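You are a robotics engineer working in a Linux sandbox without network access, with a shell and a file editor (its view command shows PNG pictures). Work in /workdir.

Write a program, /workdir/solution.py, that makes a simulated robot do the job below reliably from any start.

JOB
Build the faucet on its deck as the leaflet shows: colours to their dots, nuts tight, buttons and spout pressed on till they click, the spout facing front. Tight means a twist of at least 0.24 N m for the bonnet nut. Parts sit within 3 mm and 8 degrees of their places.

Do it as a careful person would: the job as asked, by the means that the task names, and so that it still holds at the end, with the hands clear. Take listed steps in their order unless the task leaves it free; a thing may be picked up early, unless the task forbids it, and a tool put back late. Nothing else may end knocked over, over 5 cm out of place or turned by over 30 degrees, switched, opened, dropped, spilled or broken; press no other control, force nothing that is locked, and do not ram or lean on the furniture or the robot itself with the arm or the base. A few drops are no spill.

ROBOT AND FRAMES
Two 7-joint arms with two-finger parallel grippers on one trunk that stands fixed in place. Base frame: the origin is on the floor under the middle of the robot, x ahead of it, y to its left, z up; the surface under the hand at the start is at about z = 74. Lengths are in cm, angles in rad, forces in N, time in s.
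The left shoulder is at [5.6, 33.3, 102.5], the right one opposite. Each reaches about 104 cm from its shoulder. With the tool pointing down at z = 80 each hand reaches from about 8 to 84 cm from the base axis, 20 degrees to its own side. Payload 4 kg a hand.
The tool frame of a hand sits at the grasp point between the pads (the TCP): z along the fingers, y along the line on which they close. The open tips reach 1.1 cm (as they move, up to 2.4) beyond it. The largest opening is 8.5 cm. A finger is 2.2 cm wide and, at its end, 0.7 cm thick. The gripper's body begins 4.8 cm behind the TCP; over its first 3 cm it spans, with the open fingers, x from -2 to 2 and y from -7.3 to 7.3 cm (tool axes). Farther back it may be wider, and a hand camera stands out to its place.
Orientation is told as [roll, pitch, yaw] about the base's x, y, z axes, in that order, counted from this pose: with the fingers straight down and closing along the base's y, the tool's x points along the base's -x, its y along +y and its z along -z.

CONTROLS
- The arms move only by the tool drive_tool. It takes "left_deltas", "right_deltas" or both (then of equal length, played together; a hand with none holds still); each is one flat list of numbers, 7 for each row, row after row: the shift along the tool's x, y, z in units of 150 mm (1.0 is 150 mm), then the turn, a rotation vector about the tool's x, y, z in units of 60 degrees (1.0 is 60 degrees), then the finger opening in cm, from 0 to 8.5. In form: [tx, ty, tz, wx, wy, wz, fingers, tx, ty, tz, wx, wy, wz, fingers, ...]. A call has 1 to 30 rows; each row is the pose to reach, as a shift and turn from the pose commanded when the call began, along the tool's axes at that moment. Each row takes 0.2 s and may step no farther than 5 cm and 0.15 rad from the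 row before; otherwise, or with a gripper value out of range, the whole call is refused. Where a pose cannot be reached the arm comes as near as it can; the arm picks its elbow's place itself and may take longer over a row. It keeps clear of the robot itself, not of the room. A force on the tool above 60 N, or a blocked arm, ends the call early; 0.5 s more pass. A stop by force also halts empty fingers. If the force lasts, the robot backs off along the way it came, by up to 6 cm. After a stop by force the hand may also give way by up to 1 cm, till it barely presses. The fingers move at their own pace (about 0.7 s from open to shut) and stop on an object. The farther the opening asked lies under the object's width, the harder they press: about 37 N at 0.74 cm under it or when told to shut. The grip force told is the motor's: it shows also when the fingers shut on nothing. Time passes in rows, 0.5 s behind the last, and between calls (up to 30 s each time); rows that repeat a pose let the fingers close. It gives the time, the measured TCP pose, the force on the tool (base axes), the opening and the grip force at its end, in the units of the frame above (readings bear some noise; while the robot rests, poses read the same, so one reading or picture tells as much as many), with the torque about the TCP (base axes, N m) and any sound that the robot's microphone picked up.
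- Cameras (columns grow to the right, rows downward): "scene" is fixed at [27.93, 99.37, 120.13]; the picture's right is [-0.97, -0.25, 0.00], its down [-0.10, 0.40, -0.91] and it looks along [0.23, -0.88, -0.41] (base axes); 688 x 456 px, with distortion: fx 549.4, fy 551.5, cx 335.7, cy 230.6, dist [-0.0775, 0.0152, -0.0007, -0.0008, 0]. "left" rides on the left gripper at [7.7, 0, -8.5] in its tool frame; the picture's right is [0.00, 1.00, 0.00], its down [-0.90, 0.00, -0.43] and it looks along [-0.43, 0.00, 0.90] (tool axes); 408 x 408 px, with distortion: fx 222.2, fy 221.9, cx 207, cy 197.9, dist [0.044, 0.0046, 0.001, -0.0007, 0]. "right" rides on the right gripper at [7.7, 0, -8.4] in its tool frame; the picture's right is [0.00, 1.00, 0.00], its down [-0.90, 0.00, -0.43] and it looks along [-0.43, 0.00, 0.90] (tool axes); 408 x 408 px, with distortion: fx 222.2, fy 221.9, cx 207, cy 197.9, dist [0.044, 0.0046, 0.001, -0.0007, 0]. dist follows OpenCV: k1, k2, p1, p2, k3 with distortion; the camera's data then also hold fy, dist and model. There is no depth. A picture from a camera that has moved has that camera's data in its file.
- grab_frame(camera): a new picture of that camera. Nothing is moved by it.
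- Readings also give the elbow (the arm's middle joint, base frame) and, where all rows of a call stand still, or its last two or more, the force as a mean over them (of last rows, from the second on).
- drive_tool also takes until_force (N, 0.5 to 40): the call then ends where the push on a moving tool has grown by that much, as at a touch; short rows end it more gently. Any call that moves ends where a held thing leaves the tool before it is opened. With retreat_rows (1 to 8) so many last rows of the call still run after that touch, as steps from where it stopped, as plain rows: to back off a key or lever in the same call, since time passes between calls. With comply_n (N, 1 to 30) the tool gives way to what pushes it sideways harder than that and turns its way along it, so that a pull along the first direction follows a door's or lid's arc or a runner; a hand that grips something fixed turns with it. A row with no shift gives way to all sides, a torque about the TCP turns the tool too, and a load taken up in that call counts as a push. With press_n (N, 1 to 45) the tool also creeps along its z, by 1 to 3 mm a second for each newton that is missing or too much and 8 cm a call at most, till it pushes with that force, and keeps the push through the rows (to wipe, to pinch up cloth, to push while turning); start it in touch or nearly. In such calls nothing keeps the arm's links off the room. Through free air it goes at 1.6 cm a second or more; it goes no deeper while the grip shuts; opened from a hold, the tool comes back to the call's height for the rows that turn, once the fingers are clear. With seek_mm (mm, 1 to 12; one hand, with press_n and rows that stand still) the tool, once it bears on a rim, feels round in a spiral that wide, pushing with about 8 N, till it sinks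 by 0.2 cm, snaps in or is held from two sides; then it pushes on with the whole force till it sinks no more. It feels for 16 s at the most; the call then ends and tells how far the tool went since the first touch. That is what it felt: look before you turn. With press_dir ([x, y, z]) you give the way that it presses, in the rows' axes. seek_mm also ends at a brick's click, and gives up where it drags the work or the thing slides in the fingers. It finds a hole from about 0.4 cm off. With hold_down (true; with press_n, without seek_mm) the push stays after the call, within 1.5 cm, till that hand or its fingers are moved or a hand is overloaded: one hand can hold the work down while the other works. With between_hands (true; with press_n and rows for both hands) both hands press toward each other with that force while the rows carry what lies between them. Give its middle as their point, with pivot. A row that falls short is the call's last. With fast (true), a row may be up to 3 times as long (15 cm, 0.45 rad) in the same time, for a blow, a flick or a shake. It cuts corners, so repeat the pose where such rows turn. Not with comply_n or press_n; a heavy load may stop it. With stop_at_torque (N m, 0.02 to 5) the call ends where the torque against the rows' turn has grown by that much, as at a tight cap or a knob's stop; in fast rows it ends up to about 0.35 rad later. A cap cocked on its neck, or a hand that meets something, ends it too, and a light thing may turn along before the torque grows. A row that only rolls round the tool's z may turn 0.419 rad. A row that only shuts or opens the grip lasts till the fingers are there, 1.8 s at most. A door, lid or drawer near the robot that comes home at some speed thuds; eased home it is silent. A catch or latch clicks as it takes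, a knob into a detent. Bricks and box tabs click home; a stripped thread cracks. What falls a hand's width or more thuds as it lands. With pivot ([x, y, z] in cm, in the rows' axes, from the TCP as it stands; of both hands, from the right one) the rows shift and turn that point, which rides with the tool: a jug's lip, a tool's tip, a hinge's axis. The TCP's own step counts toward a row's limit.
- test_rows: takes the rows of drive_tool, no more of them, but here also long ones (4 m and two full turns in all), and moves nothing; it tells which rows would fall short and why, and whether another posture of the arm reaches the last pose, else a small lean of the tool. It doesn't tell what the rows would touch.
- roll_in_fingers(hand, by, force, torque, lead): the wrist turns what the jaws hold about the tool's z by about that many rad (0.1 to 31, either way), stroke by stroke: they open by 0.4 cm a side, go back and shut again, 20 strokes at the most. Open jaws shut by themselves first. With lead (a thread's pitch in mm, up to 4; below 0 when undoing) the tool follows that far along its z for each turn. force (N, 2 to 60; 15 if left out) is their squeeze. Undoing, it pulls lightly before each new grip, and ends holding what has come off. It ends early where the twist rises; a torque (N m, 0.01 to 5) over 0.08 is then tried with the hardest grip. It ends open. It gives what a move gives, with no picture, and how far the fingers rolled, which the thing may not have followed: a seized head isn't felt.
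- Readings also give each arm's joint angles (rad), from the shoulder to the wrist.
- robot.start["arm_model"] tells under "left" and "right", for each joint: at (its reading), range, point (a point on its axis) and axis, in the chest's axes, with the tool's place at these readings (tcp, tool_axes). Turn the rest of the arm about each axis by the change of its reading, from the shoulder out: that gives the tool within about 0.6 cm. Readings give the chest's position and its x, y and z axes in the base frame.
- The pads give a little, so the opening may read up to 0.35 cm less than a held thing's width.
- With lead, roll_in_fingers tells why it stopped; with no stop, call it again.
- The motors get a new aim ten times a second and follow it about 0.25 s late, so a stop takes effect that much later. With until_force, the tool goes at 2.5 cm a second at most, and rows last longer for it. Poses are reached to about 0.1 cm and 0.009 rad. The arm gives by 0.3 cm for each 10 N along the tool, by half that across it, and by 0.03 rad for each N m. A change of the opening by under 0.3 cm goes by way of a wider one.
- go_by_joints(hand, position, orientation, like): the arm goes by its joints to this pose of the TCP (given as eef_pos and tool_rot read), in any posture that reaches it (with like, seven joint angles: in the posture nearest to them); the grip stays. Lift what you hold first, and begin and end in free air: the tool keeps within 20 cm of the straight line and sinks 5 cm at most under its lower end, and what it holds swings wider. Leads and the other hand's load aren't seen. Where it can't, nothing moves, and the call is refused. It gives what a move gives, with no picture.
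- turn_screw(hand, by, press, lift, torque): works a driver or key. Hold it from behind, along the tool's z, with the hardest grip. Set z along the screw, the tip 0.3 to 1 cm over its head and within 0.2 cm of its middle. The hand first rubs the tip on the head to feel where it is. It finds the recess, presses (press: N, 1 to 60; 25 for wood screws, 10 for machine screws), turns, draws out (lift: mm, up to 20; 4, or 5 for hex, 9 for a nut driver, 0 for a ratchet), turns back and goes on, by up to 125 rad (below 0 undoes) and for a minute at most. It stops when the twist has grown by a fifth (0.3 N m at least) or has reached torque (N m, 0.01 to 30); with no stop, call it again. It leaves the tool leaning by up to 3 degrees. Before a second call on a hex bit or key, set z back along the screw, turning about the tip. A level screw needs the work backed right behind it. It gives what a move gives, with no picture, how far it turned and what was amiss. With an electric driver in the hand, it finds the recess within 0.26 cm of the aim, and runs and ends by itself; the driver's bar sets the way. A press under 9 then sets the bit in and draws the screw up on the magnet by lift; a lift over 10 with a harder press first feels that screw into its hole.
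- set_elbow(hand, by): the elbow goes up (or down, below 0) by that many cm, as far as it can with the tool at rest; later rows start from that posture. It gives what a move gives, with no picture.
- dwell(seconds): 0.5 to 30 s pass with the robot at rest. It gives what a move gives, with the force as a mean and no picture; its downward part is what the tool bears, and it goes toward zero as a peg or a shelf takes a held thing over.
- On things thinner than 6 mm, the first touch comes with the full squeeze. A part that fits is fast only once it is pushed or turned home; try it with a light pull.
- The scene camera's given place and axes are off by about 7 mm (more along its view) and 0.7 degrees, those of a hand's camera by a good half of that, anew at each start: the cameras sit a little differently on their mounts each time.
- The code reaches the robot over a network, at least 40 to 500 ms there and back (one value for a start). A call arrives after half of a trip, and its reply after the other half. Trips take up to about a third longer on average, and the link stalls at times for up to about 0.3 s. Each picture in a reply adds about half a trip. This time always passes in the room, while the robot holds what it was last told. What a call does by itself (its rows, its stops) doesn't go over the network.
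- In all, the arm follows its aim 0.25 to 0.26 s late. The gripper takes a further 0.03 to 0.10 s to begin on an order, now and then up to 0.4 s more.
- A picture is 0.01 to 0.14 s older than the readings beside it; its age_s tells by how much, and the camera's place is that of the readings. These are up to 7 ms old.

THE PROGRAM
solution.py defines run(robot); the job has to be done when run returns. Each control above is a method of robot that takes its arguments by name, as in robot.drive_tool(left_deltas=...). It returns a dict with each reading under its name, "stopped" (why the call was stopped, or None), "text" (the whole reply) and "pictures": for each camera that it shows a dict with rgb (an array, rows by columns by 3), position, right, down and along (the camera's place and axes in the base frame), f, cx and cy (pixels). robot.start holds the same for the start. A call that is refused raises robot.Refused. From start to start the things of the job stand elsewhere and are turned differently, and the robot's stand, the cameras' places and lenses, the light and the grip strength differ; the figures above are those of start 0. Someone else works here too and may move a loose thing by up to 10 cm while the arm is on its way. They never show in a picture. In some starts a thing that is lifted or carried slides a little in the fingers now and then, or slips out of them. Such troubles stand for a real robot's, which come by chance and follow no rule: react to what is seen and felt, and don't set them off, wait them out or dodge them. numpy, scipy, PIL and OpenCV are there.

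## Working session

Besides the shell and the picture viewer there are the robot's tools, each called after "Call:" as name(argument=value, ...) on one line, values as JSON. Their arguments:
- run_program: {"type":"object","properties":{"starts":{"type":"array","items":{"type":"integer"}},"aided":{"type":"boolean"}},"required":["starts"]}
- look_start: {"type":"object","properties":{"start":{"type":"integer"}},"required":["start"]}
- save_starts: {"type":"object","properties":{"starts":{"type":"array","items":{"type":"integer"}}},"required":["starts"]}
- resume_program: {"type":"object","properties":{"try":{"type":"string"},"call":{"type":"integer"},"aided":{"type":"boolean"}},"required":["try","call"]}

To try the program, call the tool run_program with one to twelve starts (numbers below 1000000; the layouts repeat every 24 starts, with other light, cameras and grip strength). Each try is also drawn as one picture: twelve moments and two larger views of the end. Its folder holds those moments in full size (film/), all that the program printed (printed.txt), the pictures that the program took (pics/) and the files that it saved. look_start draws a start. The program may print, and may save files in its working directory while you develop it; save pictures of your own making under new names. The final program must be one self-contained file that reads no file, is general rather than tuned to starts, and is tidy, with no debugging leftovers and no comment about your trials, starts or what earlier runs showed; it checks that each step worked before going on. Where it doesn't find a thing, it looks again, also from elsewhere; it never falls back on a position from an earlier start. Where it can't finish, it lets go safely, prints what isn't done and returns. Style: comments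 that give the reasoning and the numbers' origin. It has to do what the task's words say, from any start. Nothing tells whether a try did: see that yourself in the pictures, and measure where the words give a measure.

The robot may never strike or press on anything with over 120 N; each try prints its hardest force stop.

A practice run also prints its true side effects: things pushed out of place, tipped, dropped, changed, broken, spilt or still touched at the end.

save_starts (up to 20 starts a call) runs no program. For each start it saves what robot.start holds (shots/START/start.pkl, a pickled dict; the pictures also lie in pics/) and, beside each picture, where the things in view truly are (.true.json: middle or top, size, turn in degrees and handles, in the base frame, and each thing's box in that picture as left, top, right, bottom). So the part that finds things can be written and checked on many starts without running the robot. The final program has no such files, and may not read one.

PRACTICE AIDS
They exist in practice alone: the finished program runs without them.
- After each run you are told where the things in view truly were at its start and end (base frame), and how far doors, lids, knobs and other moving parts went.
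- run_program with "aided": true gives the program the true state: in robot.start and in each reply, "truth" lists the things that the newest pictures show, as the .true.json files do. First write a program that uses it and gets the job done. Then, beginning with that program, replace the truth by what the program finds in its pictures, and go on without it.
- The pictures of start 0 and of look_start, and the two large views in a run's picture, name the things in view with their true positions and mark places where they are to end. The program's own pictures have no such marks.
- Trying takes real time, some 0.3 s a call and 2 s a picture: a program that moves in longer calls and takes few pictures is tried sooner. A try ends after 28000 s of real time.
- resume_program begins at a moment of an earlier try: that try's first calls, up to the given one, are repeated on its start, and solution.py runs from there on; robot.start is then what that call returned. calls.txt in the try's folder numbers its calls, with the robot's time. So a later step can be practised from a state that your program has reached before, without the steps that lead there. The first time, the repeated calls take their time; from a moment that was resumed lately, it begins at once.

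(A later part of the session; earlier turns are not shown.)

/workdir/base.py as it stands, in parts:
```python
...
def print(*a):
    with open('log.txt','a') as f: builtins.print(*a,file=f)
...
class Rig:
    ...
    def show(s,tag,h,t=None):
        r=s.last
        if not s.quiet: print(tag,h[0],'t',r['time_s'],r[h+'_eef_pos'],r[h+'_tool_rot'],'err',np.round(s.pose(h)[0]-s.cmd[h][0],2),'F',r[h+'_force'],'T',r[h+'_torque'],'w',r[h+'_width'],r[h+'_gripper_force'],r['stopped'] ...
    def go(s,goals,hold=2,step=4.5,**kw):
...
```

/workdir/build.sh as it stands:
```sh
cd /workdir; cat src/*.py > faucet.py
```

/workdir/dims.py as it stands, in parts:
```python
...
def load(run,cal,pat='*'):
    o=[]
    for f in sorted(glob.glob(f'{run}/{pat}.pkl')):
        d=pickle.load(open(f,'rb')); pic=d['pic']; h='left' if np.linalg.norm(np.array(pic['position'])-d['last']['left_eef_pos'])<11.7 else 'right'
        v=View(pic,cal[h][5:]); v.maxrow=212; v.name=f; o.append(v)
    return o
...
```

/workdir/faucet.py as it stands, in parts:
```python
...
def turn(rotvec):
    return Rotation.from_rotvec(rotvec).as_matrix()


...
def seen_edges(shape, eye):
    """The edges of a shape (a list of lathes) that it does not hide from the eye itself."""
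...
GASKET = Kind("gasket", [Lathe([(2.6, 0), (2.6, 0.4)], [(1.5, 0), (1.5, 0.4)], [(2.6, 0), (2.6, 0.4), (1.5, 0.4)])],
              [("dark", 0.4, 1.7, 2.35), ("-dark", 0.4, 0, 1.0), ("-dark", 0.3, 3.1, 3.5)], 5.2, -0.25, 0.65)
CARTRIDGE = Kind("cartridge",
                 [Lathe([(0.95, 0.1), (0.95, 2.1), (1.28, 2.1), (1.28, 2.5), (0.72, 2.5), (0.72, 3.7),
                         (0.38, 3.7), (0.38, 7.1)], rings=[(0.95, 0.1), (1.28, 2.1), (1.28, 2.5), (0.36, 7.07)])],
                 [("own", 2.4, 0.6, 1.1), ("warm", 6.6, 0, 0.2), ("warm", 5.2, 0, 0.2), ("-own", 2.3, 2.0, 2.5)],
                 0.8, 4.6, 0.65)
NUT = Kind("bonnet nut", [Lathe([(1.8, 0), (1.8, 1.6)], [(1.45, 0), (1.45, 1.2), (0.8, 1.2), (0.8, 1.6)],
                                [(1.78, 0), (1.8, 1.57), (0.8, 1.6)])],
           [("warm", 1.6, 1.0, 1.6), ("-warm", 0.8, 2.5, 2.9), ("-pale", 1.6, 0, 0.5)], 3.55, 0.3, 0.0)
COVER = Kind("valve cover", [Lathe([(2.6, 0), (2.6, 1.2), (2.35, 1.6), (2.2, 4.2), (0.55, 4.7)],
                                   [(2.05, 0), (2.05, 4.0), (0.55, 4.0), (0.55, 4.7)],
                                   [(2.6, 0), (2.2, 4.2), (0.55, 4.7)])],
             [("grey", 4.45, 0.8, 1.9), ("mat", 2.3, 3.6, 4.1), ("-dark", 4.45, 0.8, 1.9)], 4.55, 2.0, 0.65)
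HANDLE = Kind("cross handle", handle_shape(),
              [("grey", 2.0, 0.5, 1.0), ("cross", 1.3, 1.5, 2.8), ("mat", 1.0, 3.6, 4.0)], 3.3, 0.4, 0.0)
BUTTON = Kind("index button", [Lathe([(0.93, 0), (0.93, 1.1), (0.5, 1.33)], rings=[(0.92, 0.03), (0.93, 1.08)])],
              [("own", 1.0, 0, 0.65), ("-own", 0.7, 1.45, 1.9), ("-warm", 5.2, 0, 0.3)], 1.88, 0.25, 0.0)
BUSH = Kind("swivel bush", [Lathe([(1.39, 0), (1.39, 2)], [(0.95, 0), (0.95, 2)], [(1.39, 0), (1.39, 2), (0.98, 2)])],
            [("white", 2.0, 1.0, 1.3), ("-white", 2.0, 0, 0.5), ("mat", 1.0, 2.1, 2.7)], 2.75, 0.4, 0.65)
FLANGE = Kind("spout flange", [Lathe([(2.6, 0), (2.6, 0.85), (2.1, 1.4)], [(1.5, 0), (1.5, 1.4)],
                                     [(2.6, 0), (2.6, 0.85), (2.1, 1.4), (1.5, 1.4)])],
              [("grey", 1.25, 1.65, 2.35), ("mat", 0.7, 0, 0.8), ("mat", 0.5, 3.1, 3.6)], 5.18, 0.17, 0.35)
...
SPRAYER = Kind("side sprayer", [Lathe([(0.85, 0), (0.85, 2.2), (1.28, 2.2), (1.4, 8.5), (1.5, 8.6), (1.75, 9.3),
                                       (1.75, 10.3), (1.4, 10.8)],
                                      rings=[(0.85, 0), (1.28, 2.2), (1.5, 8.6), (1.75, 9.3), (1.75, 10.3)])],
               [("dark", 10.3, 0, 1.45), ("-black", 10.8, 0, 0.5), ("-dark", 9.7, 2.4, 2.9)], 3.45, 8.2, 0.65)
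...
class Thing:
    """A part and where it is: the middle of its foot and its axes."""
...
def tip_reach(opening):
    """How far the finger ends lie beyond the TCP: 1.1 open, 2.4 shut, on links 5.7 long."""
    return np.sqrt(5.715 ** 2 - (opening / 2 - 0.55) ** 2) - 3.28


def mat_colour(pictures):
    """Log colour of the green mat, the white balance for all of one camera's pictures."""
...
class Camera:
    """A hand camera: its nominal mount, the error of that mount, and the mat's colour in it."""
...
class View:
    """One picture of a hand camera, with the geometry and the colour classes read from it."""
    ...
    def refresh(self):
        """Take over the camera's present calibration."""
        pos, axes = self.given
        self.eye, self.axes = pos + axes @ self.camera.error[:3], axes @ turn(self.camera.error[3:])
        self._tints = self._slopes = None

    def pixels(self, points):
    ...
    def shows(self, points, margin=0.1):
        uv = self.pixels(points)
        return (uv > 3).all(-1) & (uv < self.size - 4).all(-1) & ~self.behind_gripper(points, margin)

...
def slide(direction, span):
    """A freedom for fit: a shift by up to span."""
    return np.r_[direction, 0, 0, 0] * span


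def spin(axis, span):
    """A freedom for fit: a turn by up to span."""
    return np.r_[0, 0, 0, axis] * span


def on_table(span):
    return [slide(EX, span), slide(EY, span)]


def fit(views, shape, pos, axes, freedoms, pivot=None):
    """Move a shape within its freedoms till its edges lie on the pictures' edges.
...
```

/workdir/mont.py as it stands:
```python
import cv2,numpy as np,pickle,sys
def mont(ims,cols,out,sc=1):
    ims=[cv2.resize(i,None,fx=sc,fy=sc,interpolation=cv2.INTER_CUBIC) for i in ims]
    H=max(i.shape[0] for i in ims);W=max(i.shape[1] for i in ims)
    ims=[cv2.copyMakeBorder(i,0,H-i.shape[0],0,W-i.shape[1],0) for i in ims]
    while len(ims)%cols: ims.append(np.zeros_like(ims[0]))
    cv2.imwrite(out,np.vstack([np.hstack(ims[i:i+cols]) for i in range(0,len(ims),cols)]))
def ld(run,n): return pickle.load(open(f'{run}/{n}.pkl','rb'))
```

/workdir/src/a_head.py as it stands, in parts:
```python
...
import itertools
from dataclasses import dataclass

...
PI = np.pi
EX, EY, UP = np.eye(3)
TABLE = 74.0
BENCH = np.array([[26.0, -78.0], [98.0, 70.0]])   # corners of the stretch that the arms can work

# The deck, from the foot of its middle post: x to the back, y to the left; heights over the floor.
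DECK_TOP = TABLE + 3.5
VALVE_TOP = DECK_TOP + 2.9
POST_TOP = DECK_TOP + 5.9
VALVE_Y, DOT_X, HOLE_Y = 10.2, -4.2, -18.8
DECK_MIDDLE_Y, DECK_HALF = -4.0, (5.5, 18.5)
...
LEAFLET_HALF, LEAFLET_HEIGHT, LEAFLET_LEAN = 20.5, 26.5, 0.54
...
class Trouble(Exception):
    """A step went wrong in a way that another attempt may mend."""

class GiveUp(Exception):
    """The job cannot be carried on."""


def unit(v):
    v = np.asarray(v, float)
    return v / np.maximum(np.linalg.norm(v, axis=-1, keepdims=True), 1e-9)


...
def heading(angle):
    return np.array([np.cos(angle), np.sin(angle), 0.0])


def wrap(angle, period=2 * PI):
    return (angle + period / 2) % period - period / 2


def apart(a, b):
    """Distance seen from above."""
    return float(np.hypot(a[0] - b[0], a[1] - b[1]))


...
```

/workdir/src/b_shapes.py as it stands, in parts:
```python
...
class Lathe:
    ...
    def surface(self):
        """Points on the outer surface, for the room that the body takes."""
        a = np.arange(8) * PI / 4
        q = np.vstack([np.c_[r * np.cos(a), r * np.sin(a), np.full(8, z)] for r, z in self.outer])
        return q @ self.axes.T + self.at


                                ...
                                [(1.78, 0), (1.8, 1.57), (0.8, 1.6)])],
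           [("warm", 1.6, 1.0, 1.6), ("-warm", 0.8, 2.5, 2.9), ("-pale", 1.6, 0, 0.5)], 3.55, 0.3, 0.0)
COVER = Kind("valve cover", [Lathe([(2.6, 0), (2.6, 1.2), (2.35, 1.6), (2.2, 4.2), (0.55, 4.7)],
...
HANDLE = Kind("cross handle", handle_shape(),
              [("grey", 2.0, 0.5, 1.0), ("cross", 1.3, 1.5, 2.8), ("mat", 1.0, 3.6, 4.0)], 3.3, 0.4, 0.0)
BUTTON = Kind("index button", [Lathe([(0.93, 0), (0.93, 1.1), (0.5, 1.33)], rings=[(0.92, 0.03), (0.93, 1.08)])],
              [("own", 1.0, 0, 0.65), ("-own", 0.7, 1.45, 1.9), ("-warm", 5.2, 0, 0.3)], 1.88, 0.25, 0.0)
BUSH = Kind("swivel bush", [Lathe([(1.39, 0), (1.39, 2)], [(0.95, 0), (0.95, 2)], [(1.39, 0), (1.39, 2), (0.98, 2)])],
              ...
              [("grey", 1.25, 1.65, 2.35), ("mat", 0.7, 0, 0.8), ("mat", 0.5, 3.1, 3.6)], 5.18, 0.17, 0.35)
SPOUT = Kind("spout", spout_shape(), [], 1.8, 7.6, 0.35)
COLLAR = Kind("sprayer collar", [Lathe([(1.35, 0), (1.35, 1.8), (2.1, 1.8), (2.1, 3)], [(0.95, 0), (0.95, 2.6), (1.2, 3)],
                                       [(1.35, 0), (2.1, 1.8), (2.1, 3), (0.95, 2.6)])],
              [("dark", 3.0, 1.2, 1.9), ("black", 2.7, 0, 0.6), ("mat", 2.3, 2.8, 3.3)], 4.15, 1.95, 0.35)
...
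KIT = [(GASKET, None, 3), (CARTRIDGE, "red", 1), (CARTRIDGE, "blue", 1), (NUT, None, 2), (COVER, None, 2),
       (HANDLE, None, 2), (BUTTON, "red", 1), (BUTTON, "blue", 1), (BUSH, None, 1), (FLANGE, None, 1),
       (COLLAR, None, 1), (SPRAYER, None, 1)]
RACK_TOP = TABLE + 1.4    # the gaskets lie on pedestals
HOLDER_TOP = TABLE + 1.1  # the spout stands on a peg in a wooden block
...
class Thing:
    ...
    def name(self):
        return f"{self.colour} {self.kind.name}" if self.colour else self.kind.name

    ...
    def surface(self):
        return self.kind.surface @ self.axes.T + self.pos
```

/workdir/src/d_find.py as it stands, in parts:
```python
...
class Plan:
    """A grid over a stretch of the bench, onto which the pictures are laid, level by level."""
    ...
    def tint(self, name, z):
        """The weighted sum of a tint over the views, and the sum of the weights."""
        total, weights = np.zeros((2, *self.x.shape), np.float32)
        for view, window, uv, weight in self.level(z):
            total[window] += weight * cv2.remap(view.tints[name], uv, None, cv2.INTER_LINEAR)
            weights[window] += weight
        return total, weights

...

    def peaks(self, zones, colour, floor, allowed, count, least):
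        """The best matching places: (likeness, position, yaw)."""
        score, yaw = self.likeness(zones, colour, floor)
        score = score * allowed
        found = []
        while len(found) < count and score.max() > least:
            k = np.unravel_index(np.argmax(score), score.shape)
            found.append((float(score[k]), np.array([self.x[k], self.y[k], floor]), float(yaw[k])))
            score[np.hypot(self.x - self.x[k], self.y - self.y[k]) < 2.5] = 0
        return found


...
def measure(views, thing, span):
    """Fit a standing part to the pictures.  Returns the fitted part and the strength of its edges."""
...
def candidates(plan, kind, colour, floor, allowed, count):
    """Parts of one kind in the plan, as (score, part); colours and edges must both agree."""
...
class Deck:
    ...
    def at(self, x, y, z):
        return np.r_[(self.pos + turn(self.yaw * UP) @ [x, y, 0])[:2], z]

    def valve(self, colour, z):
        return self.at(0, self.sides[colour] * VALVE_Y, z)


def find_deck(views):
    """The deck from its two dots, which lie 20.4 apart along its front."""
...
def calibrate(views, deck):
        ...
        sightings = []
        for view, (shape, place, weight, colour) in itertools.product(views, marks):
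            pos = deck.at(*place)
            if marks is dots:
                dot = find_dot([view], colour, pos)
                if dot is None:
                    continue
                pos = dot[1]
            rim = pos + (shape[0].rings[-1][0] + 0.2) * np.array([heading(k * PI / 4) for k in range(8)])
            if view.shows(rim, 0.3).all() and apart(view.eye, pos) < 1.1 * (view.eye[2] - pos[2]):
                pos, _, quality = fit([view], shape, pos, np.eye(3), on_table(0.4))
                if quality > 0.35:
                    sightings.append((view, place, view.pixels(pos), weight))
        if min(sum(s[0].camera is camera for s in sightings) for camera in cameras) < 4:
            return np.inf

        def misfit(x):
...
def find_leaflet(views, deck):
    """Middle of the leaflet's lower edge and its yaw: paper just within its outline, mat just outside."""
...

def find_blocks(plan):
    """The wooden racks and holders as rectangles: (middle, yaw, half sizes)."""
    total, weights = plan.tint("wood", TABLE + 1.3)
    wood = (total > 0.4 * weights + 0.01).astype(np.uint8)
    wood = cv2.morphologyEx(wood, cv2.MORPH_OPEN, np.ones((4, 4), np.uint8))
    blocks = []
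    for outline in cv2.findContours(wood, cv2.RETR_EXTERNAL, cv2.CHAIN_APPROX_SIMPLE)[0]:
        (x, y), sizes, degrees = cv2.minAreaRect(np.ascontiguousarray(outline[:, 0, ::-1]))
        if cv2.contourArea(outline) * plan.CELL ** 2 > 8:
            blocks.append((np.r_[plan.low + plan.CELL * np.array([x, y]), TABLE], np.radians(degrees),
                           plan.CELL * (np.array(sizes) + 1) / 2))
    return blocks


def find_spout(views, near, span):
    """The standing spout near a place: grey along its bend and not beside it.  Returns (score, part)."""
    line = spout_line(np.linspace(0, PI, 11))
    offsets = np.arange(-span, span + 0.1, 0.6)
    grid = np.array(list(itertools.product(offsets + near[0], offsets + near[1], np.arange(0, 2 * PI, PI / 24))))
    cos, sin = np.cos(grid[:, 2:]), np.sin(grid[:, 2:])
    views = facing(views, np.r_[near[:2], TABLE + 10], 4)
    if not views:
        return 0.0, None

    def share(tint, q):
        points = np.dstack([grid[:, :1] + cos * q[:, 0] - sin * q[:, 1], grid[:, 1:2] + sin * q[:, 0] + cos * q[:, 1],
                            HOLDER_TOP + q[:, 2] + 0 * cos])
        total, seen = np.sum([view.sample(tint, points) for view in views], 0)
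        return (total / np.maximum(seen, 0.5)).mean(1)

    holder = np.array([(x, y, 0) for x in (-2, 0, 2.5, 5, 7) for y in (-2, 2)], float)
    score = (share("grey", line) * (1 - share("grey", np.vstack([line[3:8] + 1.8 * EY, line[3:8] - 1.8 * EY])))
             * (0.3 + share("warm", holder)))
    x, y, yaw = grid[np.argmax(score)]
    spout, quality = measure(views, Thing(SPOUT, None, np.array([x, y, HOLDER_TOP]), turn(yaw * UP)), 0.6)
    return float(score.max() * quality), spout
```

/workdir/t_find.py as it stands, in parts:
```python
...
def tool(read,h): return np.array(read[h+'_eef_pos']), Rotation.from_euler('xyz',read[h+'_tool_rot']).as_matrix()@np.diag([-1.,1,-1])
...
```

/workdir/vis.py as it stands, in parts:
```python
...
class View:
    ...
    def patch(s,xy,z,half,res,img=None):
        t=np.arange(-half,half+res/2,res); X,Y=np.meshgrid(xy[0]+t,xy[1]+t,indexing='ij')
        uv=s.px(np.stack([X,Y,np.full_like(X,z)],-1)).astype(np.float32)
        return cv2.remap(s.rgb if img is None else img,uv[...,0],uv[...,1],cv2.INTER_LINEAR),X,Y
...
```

View /workdir/v/a.png

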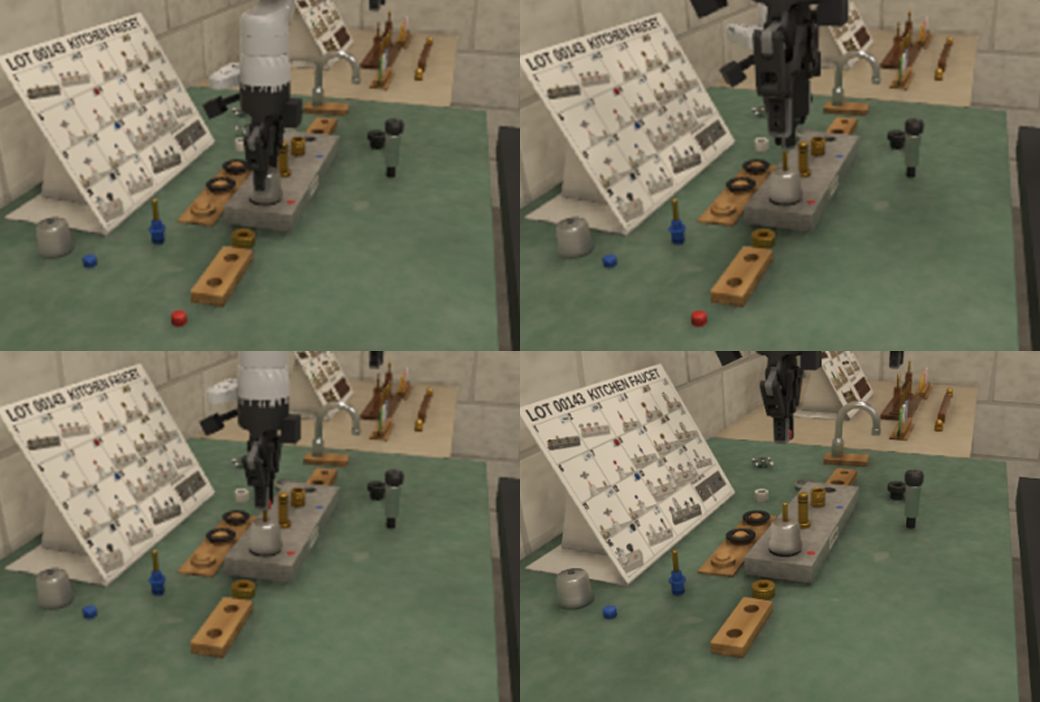

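```bash
cd /workdir && python3 -c "
import cv2
from mont import *
r='runs/010_start24'
mont([ld(r,n)['pic']['rgb'][:,:,::-1].copy() for n in ('spout0','spout1','spout2','spout3','spout_open','spout_held','spout_above','spout_after')],4,'v/a.png',0.8)"
```

```text
(no output)
```

View /workdir/v/a.png

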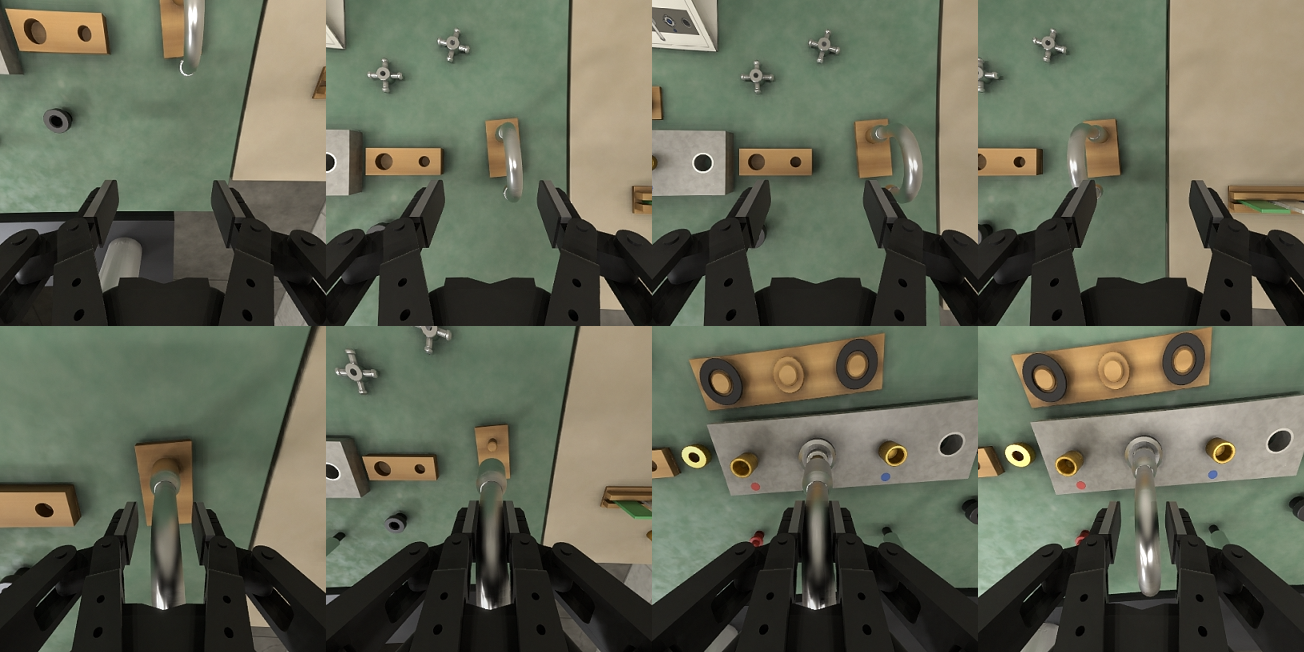

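```bash
cd /workdir && cat > t_hand.py <<'E'
from t_find import *
from mont import *
S=pickle.load(open('shots/0/start.pkl','rb'))
cams={h:Camera(S['pictures'][h],*tool(S,h)) for h in('left','right')}
cams['left'].error=np.array([0.247,-0.113,0.789,-0.002,-0.014,0.002]); cams['right'].error=np.array([-0.243,0.134,-0.051,-0.002,-0.007,0])
def draw(view,th,col=(0,255,255),im=None,sc=2):
    if im is None: im=cv2.resize(view.rgb[:,:,::-1].copy(),None,fx=sc,fy=sc,interpolation=cv2.INTER_CUBIC)
    p,a=seen_edges(th.kind.shape,(view.eye-th.pos)@th.axes); p=p@th.axes.T+th.pos
    for u in view.pixels(p[view.shows(p)]): im[int(round(u[1]*sc+(sc-1)/2)),int(round(u[0]*sc+(sc-1)/2))]=col
    return im
if __name__=='__main__':
  rng=np.random.default_rng(0); ims=[]
  for n,h,kind,p,yaw in [('cart','left',CARTRIDGE,(38.5,15.4,74),0),('cover','left',COVER,(53.8,53.8,74),0),('nut','left',NUT,(66.5,35.6,74),0),('btn','left',BUTTON,(56.9,41.8,74),0),('gask','left',GASKET,(65.1,13.9,75.4),0),('spr','right',SPRAYER,(37.4,-10.2,74),0),('flange','right',FLANGE,(61.9,-25.5,74),0),('bush','right',BUSH,(68.9,-15.9,74),0),('handle','right',HANDLE,(70.5,-25,74),0)]:
    d=ld('runs/009_start0',n+'_shut'); v0=View(d['pic'],cams[h],d['last'][h+'_width'])
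    lp,la=(np.array(p)-v0.tool_pos)@v0.tool_axes,v0.tool_axes.T
    for tag in('shut','held'):
        d=ld('runs/009_start0',n+'_'+tag); v=View(d['pic'],cams[h],d['last'][h+'_width']); x,y,z=v.tool_axes.T
        P,A=v.tool_pos+v.tool_axes@lp,v.tool_axes@la; piv=v.tool_pos+1.5*z; out=[]
        for k in range(4):
            e=rng.uniform(-1,1,3)*[.6,.6,.2]*(k>0); R=turn(e[2]*y)
            pos,ax,q=fit([v],kind.shape,R@(P-piv)+piv+e[0]*x+e[1]*z,R@A,[slide(x,.8),slide(z,.8),spin(y,.27)],piv)
            out.append('%5.2f %5.2f %5.2f q%.2f'%((pos-P)@x,(pos-P)@z,Rotation.from_matrix(ax@A.T).as_rotvec()@y,q))
            if k==0: th=Thing(kind,None,pos,ax)
        print('%-7s'%n,tag,' | '.join(out))
        if tag=='held': ims.append(draw(v,th)[280:700,250:580])
  mont(ims,5,'v/a.png',0.8)
E
python3 t_hand.py
```

```text
cart    shut  0.01 -0.15 -0.02 q0.53 | -0.00  0.12  0.03 q0.51 | -0.01  0.12  0.03 q0.51 |  0.00 -0.14 -0.02 q0.53
cart    held -0.13 -0.13 -0.05 q0.55 | -0.14 -0.06 -0.04 q0.54 | -0.14 -0.10 -0.04 q0.55 | -0.14 -0.08 -0.04 q0.54
cover   shut -0.47  0.91  0.10 q0.39 |  0.03 -0.11 -0.00 q0.34 | -0.36  0.30  0.04 q0.34 | -0.47  0.92  0.10 q0.39
cover   held -0.05 -0.07 -0.01 q0.40 | -0.06 -0.07 -0.01 q0.40 | -0.06 -0.07 -0.01 q0.40 | -0.05 -0.08 -0.01 q0.40
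nut     shut -0.13  0.05 -0.01 q0.57 | -0.12  0.04 -0.01 q0.57 | -0.12  0.04 -0.01 q0.57 | -0.13  0.05 -0.01 q0.57
nut     held -0.23  0.15 -0.03 q0.61 | -0.23  0.16 -0.03 q0.61 | -0.23  0.16 -0.03 q0.61 | -0.25  0.17 -0.04 q0.61
btn     shut  0.24 -0.45 -0.13 q0.42 |  0.23 -0.43 -0.13 q0.42 |  0.24 -0.45 -0.14 q0.42 |  0.23 -0.43 -0.13 q0.42
btn     held  0.19 -0.27  0.10 q0.43 |  0.18 -0.26  0.11 q0.43 |  0.07 -0.17 -0.04 q0.43 |  0.05 -0.15 -0.04 q0.43
gask    shut  0.07 -0.04  0.01 q0.43 |  0.07 -0.05  0.02 q0.43 |  0.08 -0.05  0.02 q0.43 |  0.08 -0.05  0.02 q0.43
gask    held -0.05  0.14 -0.02 q0.58 | -0.06  0.14 -0.02 q0.58 | -0.06  0.14 -0.02 q0.58 | -0.06  0.14 -0.02 q0.58
spr     shut -0.02  0.04  0.00 q0.32 |  0.24 -0.80 -0.03 q0.35 |  0.21 -0.72 -0.03 q0.34 | -0.07  0.33  0.02 q0.32
spr     held  0.20 -0.59 -0.01 q0.33 | -0.09  0.29  0.01 q0.32 |  0.23 -0.84 -0.04 q0.36 |  0.20 -0.60 -0.01 q0.33
flange  shut -0.71  0.73 -0.13 q0.42 | -0.72  0.75 -0.13 q0.42 | -0.70  0.74 -0.12 q0.42 | -0.72  0.75 -0.13 q0.42
flange  held -0.57  0.70 -0.07 q0.36 | -0.52  0.71 -0.05 q0.36 | -0.54  0.67 -0.07 q0.36 | -0.52  0.71 -0.04 q0.36
bush    shut -0.31  0.28 -0.02 q0.37 | -0.31  0.27 -0.02 q0.37 | -0.29  0.23 -0.02 q0.38 | -0.34  0.31 -0.02 q0.37
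bush    held -0.23  0.17 -0.03 q0.34 | -0.57  0.98  0.04 q0.33 | -0.38  0.84  0.26 q0.32 |  0.84 -0.91  0.11 q0.32
handle  shut -0.14 -0.14 -0.01 q0.42 | -0.29  0.09  0.03 q0.42 | -0.13 -0.17 -0.02 q0.42 | -0.28  0.08  0.02 q0.42
handle  held -0.14 -0.13  0.00 q0.44 | -0.15 -0.12  0.00 q0.44 | -0.13 -0.15  0.00 q0.44 | -0.14 -0.13  0.00 q0.44
```

View /workdir/v/a.png

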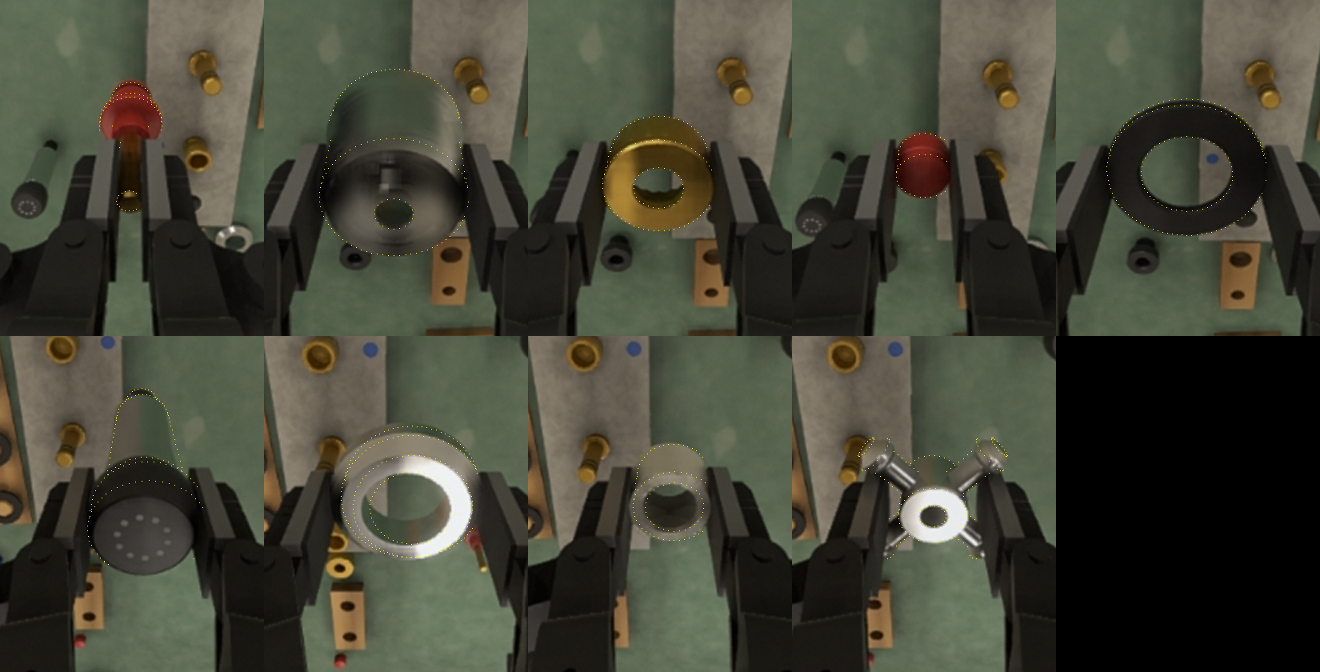

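```bash
cd /workdir && python3 - <<'E'
import re
p='src/a_head.py'; s=open(p).read()
s=s.replace("""DECK_TOP = TABLE + 3.5
VALVE_TOP = DECK_TOP + 2.9
POST_TOP = DECK_TOP + 5.9""","""DECK_TOP = TABLE + 3.4
VALVE_TOP = DECK_TOP + 2.95
POST_TOP = DECK_TOP + 6.0""")
s=s.replace("from dataclasses import dataclass","from dataclasses import dataclass, replace")
s=s.replace('''def wrap(''','''def circle(centre, radius, count=16):
    return centre + radius * np.array([heading(2 * PI * k / count) for k in range(count)])


def wrap(''')
open(p,'w').write(s)
p='src/b_shapes.py'; s=open(p).read()
s=s.replace("3.55, 0.3, 0.0)","3.55, 0.3, 0.36)").replace("3.3, 0.4, 0.0)","3.3, 0.3, 0.36)").replace("1.88, 0.25, 0.0)","1.88, 0.25, 0.36)").replace(", 0.35)\n",", 0.36)\n").replace("[], 1.8, 7.6,","[], 1.8, 7.9,")
s=s.replace('''        a = np.arange(8) * PI / 4
        q = np.vstack([np.c_[r * np.cos(a), r * np.sin(a), np.full(8, z)] for r, z in self.outer])
        return q @ self.axes.T + self.at''','''        return np.vstack([circle(z * UP, r, 12) for r, z in self.outer]) @ self.axes.T + self.at''')
s=s.replace('''        return self.kind.surface @ self.axes.T + self.pos
''','''        return self.kind.surface @ self.axes.T + self.pos

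    def columns(self):
        """The room that it takes, as (outline, top) for each of its pieces."""
        clouds = [piece.surface() @ self.axes.T + self.pos for piece in self.kind.shape]
        return [(cloud, cloud[:, 2].max()) for cloud in clouds]

    def within(self, pos, axes):
        """The same part, told in the frame with that origin and those axes."""
        return replace(self, pos=(self.pos - pos) @ axes, axes=axes.T @ self.axes)

    def carried(self, pos, axes):
        """The reverse of within."""
        return replace(self, pos=pos + axes @ self.pos, axes=axes @ self.axes)
''')
open(p,'w').write(s)
p='src/d_find.py'; s=open(p).read()
s=s.replace("pos + (shape[0].rings[-1][0] + 0.2) * np.array([heading(k * PI / 4) for k in range(8)])","circle(pos, shape[0].rings[-1][0] + 0.2, 8)")
i=s.index("def find_blocks"); j=s.index("def find_spout")
s=s[:i]+'''def outlines(plan, mask):
    """The patches of a mask over a plan, largest first, as (area, convex outline on the table)."""
    found = cv2.findContours(mask.astype(np.uint8), cv2.RETR_EXTERNAL, cv2.CHAIN_APPROX_SIMPLE)[0]
    hulls = [cv2.convexHull(outline) for outline in found]
    return sorted(((cv2.contourArea(hull) * plan.CELL ** 2,
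                    np.c_[plan.low + plan.CELL * hull[:, 0, ::-1], np.full(len(hull), TABLE)]) for hull in hulls),
                  key=lambda patch: -patch[0])


def patches(plan, tint, z, closing):
    """Where a tint prevails: specks under 0.8 cm are dropped and gaps under closing are bridged."""
    total, weights = plan.tint(tint, z)
    mask = cv2.morphologyEx((total > 0.4 * weights + 0.01).astype(np.uint8), cv2.MORPH_OPEN, np.ones((5, 5), np.uint8))
    return cv2.morphologyEx(mask, cv2.MORPH_CLOSE, np.ones((2 * int(closing / plan.CELL / 2) + 1,) * 2, np.uint8))


def depth_inside(outline, pos):
    """How far a place lies inside an outline; below 0 outside."""
    return cv2.pointPolygonTest(outline[:, :2].astype(np.float32), (float(pos[0]), float(pos[1])), True)


'''+s[j:]
s=s.replace('''    def peaks(self''','''    def covered(self, outline):
        mask = np.zeros(self.x.shape, np.uint8)
        cv2.fillConvexPoly(mask, np.round((outline[:, 1::-1] - self.low[::-1]) / self.CELL).astype(np.int32), 1)
        return mask > 0

    def peaks(self''')
s=s.replace('''    def valve(self, colour, z):
        return self.at(0, self.sides[colour] * VALVE_Y, z)
''','''    def outline(self):
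        return rectangle(self.at(0, DECK_MIDDLE_Y, TABLE), self.yaw, (-DECK_HALF[0], DECK_HALF[0]), DECK_HALF[1])


def rectangle(origin, yaw, x_range, half_y):
    (near, far), y = x_range, half_y
    return origin + np.array([(near, -y, 0), (far, -y, 0), (far, y, 0), (near, y, 0)]) @ turn(yaw * UP).T
''')
open(p,'w').write(s)
E
cat > src/e_plan.py <<'E'


# -------------------------------------------------------------------------------- planning

FINGERS_DOWN = np.diag([1.0, -1.0, -1.0])
READING_ZERO = np.diag([-1.0, 1.0, -1.0])   # the tool's axes when tool_rot reads zero
TILTS = (0.0, 0.12, 0.24, 0.36, 0.5, 0.65, 0.8)
WRIST_BACK, STRETCH = 30.95, 72.5   # TCP to wrist, and shoulder to wrist 1 cm short of the straight arm
ROOM_TO_GRIP, ROOM_TO_LET_GO = 2.2, 1.6   # how much wider than the part the jaws open


@dataclass(eq=False)
class Pose:
    """The TCP, the bearing of the hand's camera side, and how far the fingers lean to that side."""
    pos: np.ndarray
    bearing: float
    tilt: float = 0.0

    @property
    def axes(self):
        return turn(self.bearing * UP) @ turn(-self.tilt * EY) @ FINGERS_DOWN

    def shifted(self, by):
        return replace(self, pos=self.pos + by)

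    def at_height(self, z):
        return replace(self, pos=np.r_[self.pos[:2], z])

    def toward(self, other, step):
        """Poses on the straight way to another, at most step and 0.13 rad apart; the last is the other."""
        turning = np.hypot(other.bearing - self.bearing, other.tilt - self.tilt)
        count = max(1, int(np.ceil(max(np.linalg.norm(other.pos - self.pos) / step, turning / 0.13))))
        return [Pose(*(a + k / count * (b - a) for a, b in
                       ((self.pos, other.pos), (self.bearing, other.bearing), (self.tilt, other.tilt))))
                for k in range(1, count + 1)]


def gripper_points(*openings):
    """Points on the hand's outside in the tool frame, about 1 cm apart."""
    def grid(xs, ys, zs):
        return [(x, side * y, z) for x in xs for y in ys for z in zs for side in (1, -1)]

    points = (grid((-2, 0, 2), np.arange(0, 7.4, 1.04), [-4.8])       # palm and links
              + grid((6.3, 7.4, 8.5, 9.6), (0, 0.85, 1.7), [-7.6])    # camera
              + grid((-5, -4), (0, 1.2, 2.4), [-8.5])                 # box across from it
              + grid((5, 6.5, 8), (0, 1.6, 3.2, 4.7), (-14, -16)))    # housing behind it
    for opening in openings:
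        half, tip = opening / 2, tip_reach(opening)
        points += grid((-1.1, 0, 1.1), (half, half + 0.7), [tip])
        points += grid((-1.1, 0, 1.1), (half, half + 1.45), tip - np.array([0.6, 1.6, 2.6]))
        for back in (3.5, 4.3, 5.1, 5.9):
            points += grid((-2, 0, 2), (half, min(7.3, half + 1.5 + 1.3 * (back - 3.2))), [tip - back])
    return np.vstack([points] + [circle(z * UP, 4.7) for z in (-8, -12, -16, -21, -26, -31)])


class Room:
    """The height of all that stands on the bench, from columns (outline, top)."""
    CELL, LOW = 0.25, BENCH[0] - 30

    def __init__(self, columns, floor=TABLE):
        tops = np.full(((BENCH[1] + 30 - self.LOW) / self.CELL).astype(int), floor, np.float32)
        for outline, top in sorted(columns, key=lambda column: column[1]):
            corners = np.round((outline[:, 1::-1] - self.LOW[::-1]) / self.CELL).astype(np.int32)
            cv2.fillConvexPoly(tops, cv2.convexHull(corners), float(max(top, floor)))
        self.widened = {0: tops}

    def tops(self, points, margin):
        """The highest top within margin of each point."""
        if margin not in self.widened:
            size = 2 * int(round(margin / self.CELL)) + 1
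            self.widened[margin] = cv2.dilate(self.widened[0], cv2.getStructuringElement(cv2.MORPH_ELLIPSE, (size, size)))
        tops = self.widened[margin]
        cells = np.clip(np.round((points[:, :2] - self.LOW) / self.CELL).astype(int), 0, np.array(tops.shape) - 1)
        return tops[cells[:, 0], cells[:, 1]]

    def lowest(self, pose, body, margin):
        """The height of the TCP at which a body (points in the tool frame) comes down on something."""
        offsets = body @ pose.axes.T
        return float((self.tops(pose.pos + offsets, margin) - offsets[:, 2]).max())

    def route(self, start, goal, body, least):
        """A way from above start to above goal that keeps 2 cm from everything, and no higher than that.

        It climbs and sinks at 45 degrees and does not dip between two obstacles.
        """
        poses = [start] + start.toward(goal, 2.4)
        need = np.array([max(self.lowest(pose, body, 2.0) + 1.8, least) for pose in poses])
        need[0], need[-1] = max(need[0], start.pos[2]), max(need[-1], goal.pos[2])
        rows = np.arange(len(poses))
        z = (need - 2.4 * np.abs(rows[:, None] - rows)).max(1)
        z = np.minimum(np.maximum.accumulate(z), np.maximum.accumulate(z[::-1])[::-1])
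        return [pose.at_height(height) for pose, height in zip(poses, z)]


def grip_pose(thing, bearing, tilt):
    """Where the tool stands to grip an upright part.

    A leaning finger's lower corner comes to the height of kind.tip, and the part's axis
    runs through the middle of the finger's section 0.8 cm above that corner.
    """
    pose = Pose(np.zeros(3), bearing, tilt)
    slope = max(np.tan(abs(tilt)), 1e-6)
    middle = (min(0.8 / slope, 2.2 / np.cos(tilt) - 0.8 * slope) - 0.8 * slope) / 2
    side = 1 if tilt >= 0 else -1
    corner = thing.pos + thing.kind.tip * UP - side * middle * heading(bearing)
    return pose.shifted(corner + pose.axes @ [side * 1.1, 0, -tip_reach(thing.kind.width)])


def grip_bearings(thing, outward):
    """Bearings at which the jaws can take a part, within the wrist's range round outward."""
    if thing.kind is HANDLE:
        bearings = thing.yaw + PI / 4 + np.arange(4) * PI / 2   # the fingers go between its arms
    elif thing.kind is SPOUT:
        bearings = np.array([thing.yaw + PI])                   # the bend passes out under the palm
    else:
        bearings = outward + np.arange(24) * PI / 12
    return [outward + d for d in wrap(bearings - outward) if abs(d) < 2.3]


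def pose_cost(arm, pose, room, body):
    """What a working pose costs: lean, twist, stretch and crowding.  Infinite where it cannot be had."""
    wrist = pose.pos - WRIST_BACK * pose.axes[:, 2]
    stretch = np.linalg.norm(wrist + 8 * UP - arm.shoulder)   # it is approached from 8 cm higher
    if stretch > STRETCH or arm.side * pose.pos[1] < -30:     # farther across, it would meet the other arm
        return np.inf
    tight = [room.lowest(pose, body, margin) > pose.pos[2] + 0.02 for margin in (0.25, 0.75, 1.25, 2.0)]
    if tight[0]:
        return np.inf
    return (1.5 * abs(pose.tilt) + 0.15 * abs(pose.bearing - arm.outward(pose.pos)) + 0.005 * stretch
            + 0.1 * max(stretch - 68, 0) + np.dot(tight[1:], (1.2, 0.5, 0.2)))


def best_grip(arm, thing, tilt, room, slack):
    """The cheapest way for one arm to hold a part where it stands: (cost, pose)."""
    body = gripper_points(thing.kind.width, thing.kind.width + slack)
    poses = [grip_pose(thing, bearing, tilt) for bearing in grip_bearings(thing, arm.outward(thing.pos))]
    return min(((pose_cost(arm, pose, room, body), pose) for pose in poses),
               key=lambda option: option[0], default=(np.inf, None))


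@dataclass
class Carry:
    """A planned move of a part by one arm; the lean stays the same, so the part stays upright."""
    cost: float
    arm: object
    take: Pose
    put: Pose


def plan_carry(arms, thing, from_room, goal, to_room, most_tilt):
    plans = []
    for arm, tilt in itertools.product(arms, (t for t in TILTS if t <= most_tilt)):
        take_cost, take = best_grip(arm, thing, tilt, from_room, ROOM_TO_GRIP)
        if take_cost < np.inf:
            put_cost, put = best_grip(arm, goal, tilt, to_room, ROOM_TO_LET_GO)
            if put_cost < np.inf:
                plans.append(Carry(take_cost + put_cost, arm, take, put))
    return min(plans, key=lambda plan: plan.cost, default=None)
E
cat > src/f_arm.py <<'E'


# ------------------------------------------------------------------------------------ arms

SHOULDER = np.array([5.6, 33.3, 0.0])   # from the chest
SAFE_TIPS = TABLE + 13.0                # empty fingers travel over the tallest loose part, wherever it may be


class Arm:
    """One arm.  Rows count from the commanded pose, which no reading tells, so it is kept in aim."""

    def __init__(self, robot, hand):
        self.robot, self.hand, self.side = robot, hand, 1 if hand == "left" else -1
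        self.reply = robot.start
        self.shoulder = np.array(robot.start["chest position"]) + SHOULDER * [1, self.side, 1]
        self.rest = Pose(np.array([42.0, 52.0 * self.side, TABLE + 26]), 0.0)
        self.opening = self.read("width")
        self.aim = self.pose()
        self.held = None     # the part in the jaws, in the tool frame
        self.heard = ""
        self.camera = Camera(robot.start["pictures"][hand], *self.frame())

    def read(self, name):
        return self.reply[f"{self.hand}_{name}"]

    def frame(self):
        return (np.array(self.read("eef_pos"), float),
                Rotation.from_euler("xyz", self.read("tool_rot")).as_matrix() @ READING_ZERO)

    def outward(self, pos):
        return np.arctan2(pos[1] - self.shoulder[1], pos[0] - self.shoulder[0])

    def pose(self):
        """The measured pose; the last joint tells which way round the bearing counts."""
        pos, axes = self.frame()
        roughly = self.outward(pos) - self.side * self.read("joint angles")[6]
        bearing = roughly + wrap(np.arctan2(axes[0, 1], -axes[1, 1]) - roughly)
        return Pose(pos, bearing, np.arctan2(axes[2, 0], -axes[2, 2]))

    def load(self):
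        """The held part in the base frame."""
        return self.held.carried(*self.frame())

    def look(self):
        reply = self.robot.grab_frame(camera=self.hand)
        self.heard += str(reply.get("heard", ""))
        dev_look(self, reply)  # DEV
        return View(reply["pictures"][self.hand], self.camera, self.read("width"))

    def call(self, control, **arguments):
        try:
            self.reply = getattr(self.robot, control)(**arguments)
        except self.robot.Refused as refusal:
            raise Trouble(f"the {self.hand} arm refused a move ({refusal})") from None
        self.heard += str(self.reply.get("heard", ""))
        return self.reply["stopped"] or ""

    def drive(self, poses, **options):
        """Go through poses, one to a row.  Returns whether a touch asked for in options ended it."""
        for first in range(0, len(poses), 30):
            rows, origin, axes = [], self.aim.pos, self.aim.axes
            for pose in poses[first:first + 30]:
                twist = Rotation.from_matrix(axes.T @ pose.axes).as_rotvec()
                rows += [*((pose.pos - origin) @ axes / 15), *(twist / (PI / 3)), self.opening]
            stop = self.call("drive_tool", **{f"{self.hand}_deltas": [float(x) for x in rows]}, **options)
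            short = any("out of reach" in key for key in self.reply)
            self.aim = self.pose() if stop or short else pose
            if "left the tool" in stop:
                raise self.lose()
            if short or (stop and not options):
                raise Trouble(f"the {self.hand} arm did not get there ({stop or 'out of reach'})")
            if stop:
                return True
        return False

    def lose(self):
        """Note that the jaws are empty, and where the part was last."""
        lost, self.held = self.held and self.load(), None
        return Dropped(lost)

    def move(self, *goals, step=4.0):
        """A free move.  The arm arrives within about 0.15 cm, so the reading slowly mends the aim."""
        poses = [self.aim]
        for goal in goals:
            poses += poses[-1].toward(goal, step)
        self.drive(poses[1:] + 2 * poses[-1:])
        now = self.pose()
        self.aim = Pose(*(a + 0.3 * (b - a) for a, b in ((self.aim.pos, now.pos), (self.aim.bearing, now.bearing),
                                                         (self.aim.tilt, now.tilt))))

    def settle(self, goal):
        """Take out what is left of a move's error; friction in the joints leaves some 0.07 cm."""
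        for _ in range(3):
            error = goal.pos - self.pose().pos
            if np.hypot(*error[:2]) < 0.08 and abs(error[2]) < 0.12:
                break
            self.drive(3 * [self.aim.shifted(0.8 * error)])
            self.check_jaws()

    def check_jaws(self):
        if self.held and self.read("width") < max(self.held.kind.width - 0.9, 0.3):
            raise self.lose()

    def travel(self, goal, room, opening=None):
        """Go over all obstacles to above goal; it ends higher than goal where the room demands."""
        self.opening = self.opening if opening is None else opening
        body = gripper_points(self.read("width"), self.held.kind.width if self.held else self.opening)
        if self.held:
            way = room.route(self.aim, goal, np.vstack([body, self.held.surface()]), 0)
        else:
            way = room.route(self.aim, goal, body, min(SAFE_TIPS + 2.4, 999))
        # The first pose is repeated, so that the lagging arm is up before it moves off.
        self.move(way[0], *way, step=3.5)
        self.check_jaws()

    def lower(self, z, force, step):
        """Go straight down till the TCP is at z or something pushes back.  Returns whether it touched."""
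        poses = self.aim.toward(self.aim.at_height(z), step)
        return self.drive(poses + 2 * poses[-1:], until_force=force)

    def set_jaws(self, opening):
        self.opening = float(np.clip(opening, 0, 8.5))
        self.drive(4 * [self.aim])

    def take_posture(self, pose):
        """Go by the joints to a pose, elbow up and the last joint in the middle of its range."""
        out = self.outward(pose.pos)
        like = [-self.side * out, 0.4, 0, 1.5, 0, 1.2, -self.side * (pose.bearing - out)]
        angles = Rotation.from_matrix(pose.axes @ READING_ZERO).as_euler("xyz")
        self.call("go_by_joints", hand=self.hand, position=pose.pos.tolist(), orientation=angles.tolist(),
                  like=[float(x) for x in like])
        self.aim = self.pose()

    def park(self, room):
        """Out of the other arm's way.  The elbow wanders from move to move; here it is set right."""
        if np.linalg.norm(self.aim.pos - self.rest.pos) > 1:
            self.travel(self.rest, room)
        if abs(self.read("joint angles")[2]) > 0.8:
            self.take_posture(self.rest)
E
python3 - <<'E'
p='/workdir/src/a_head.py'; s=open(p).read()
s=s.replace('''class GiveUp''','''class Dropped(Trouble):
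    def __init__(self, thing):
        super().__init__("the part left the fingers")
        self.thing = thing   # where it was last held


class GiveUp''')
open(p,'w').write(s)
p='/workdir/src/f_arm.py'; s=open(p).read()
s=s.replace("min(SAFE_TIPS + 2.4, 999)","SAFE_TIPS + tip_reach(self.opening)")
open(p,'w').write(s)
E
cat > src/g_bench.py <<'E'


# ------------------------------------------------------------------------------- the bench

LOOKING_DOWN = 0.445   # the tilt at which a hand's camera looks straight down
SURVEY_Z = TABLE + 34
# Two rows of camera places for each hand, (x, y, tilt); from that height a picture spans 60 cm.
SURVEY = {"left": [(50, 46, 0), (50, 20, 0), (68, 20, LOOKING_DOWN), (68, 46, LOOKING_DOWN)],
          "right": [(50, -58, 0), (50, -32, 0), (50, -6, 0),
                    (68, -6, LOOKING_DOWN), (68, -32, LOOKING_DOWN), (68, -58, LOOKING_DOWN)]}
LEAST_SCORE = 0.2      # parts score 0.4 to 0.8, most look-alikes under 0.2


class Bench:
    """What is known of the bench, and the looking that keeps it up to date."""

    def __init__(self, robot):
        self.arms = [Arm(robot, hand) for hand in ("left", "right")]
        self.deck = self.leaflet = self.mat = None
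        self.fixtures = []   # columns of the racks and holders
        self.pedestals = []  # where the gaskets lay at first
        self.loose, self.mounted = [], []

    # ---- the room

    def room(self, without=None, site=None):
        """The obstacles; but for one loose part, or for what stands on one site of the deck."""
        if self.mat is None:
            return Room([], HOLDER_TOP + SPOUT.height)
        columns = [(self.deck.outline(), DECK_TOP)] + self.fixtures
        columns += [(circle(self.deck.at(0, y, 0), 1.4), top)
                    for y, top in ((VALVE_Y, VALVE_TOP), (0, POST_TOP), (-VALVE_Y, VALVE_TOP)) if y != site]
        columns += [(circle(pos, 1.5), RACK_TOP + 0.8) for pos in self.pedestals
                    if without is None or apart(pos, without.pos) > 1.5]
        for thing in self.loose + self.mounted:
            if thing is not without and (site is None or apart(thing.pos, self.deck.at(0, site, 0)) > 1.5):
                columns += thing.columns()
        foot, yaw = self.leaflet
        for z in np.arange(0, LEAFLET_HEIGHT, 0.5):
            columns.append((rectangle(foot, yaw, (z * LEAFLET_LEAN, 18), LEAFLET_HALF), TABLE + z + 0.5))
        return Room(columns)

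    def engage(self, arm):
        """Clear the way for one arm."""
        for other in self.arms:
            if other is not arm:
                other.park(self.room())

    def picture(self, arm, eye, bearing, tilt):
        pose = Pose(np.zeros(3), bearing, tilt)
        self.engage(arm)
        arm.travel(pose.shifted(eye - pose.axes @ arm.camera.mount_pos), self.room(), opening=0)
        return arm.look()

    def nearer_arm(self, pos):
        return min(self.arms, key=lambda arm: apart(arm.shoulder, pos))

    # ---- the first look

    def explore(self):
        for arm in self.arms:
            arm.take_posture(arm.rest)
        views = self.survey()
        for arm in self.arms:
            arm.camera.mat = mat_colour([view.picture for view in views if view.camera is arm.camera])
        for view in views:
            view.refresh()
        self.deck = find_deck(views)
        if self.deck is None:
            views += self.survey(shift=(-6, -8))
            self.deck = find_deck(views)
        if self.deck is None:
            raise GiveUp("the deck was not found")
        spout_views = self.spot_spout(Plan(views, *BENCH))
        self.chart(views)   # good to a cm, which is enough to go near the deck
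        self.calibrate(views)
        for view in spout_views:
            view.refresh()
        self.loose = [measure(spout_views, thing, 1.0)[0] for thing in self.loose if thing.kind is SPOUT]
        self.chart(views)

    def survey(self, shift=(0, 0)):
        return [self.picture(arm, np.array([x + shift[0], y + shift[1], SURVEY_Z]), 0.0, tilt)
                for arm in self.arms for x, y, tilt in SURVEY[arm.hand]]

    def calibrate(self, views):
        """Close pictures of the deck, from sides that tell a camera's shift from its turn."""
        for rise in (0, 3):
            for arm in self.arms:
                y, across = arm.side * 3, -arm.side * PI / 2
                for x, y, z, bearing, tilt in ((-7, y, 22, 0, LOOKING_DOWN), (2, y, 21, 0, 0),
                                               (0, -2, 22, across, 0.25), (0, 2, 21, -across * 0.7, 0.1)):
                    views = views + [self.picture(arm, self.deck.at(x, y, DECK_TOP + z + rise), bearing, tilt)]
            misfit = calibrate(views, self.deck)
            note("calibration", misfit, self.deck, [arm.camera.error for arm in self.arms])  # DEV
            if misfit < 0.3:
                return
        raise GiveUp("the cameras could not be calibrated on the deck")

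    def blocks(self, plan, mat):
        """Outlines of the wooden racks and holders on the mat."""
        found = outlines(plan, patches(plan, "wood", TABLE + 1.3, 1.0))
        return [outline for area, outline in found if area > 10 and depth_inside(mat, outline.mean(0)) > 0]

    def spot_spout(self, plan):
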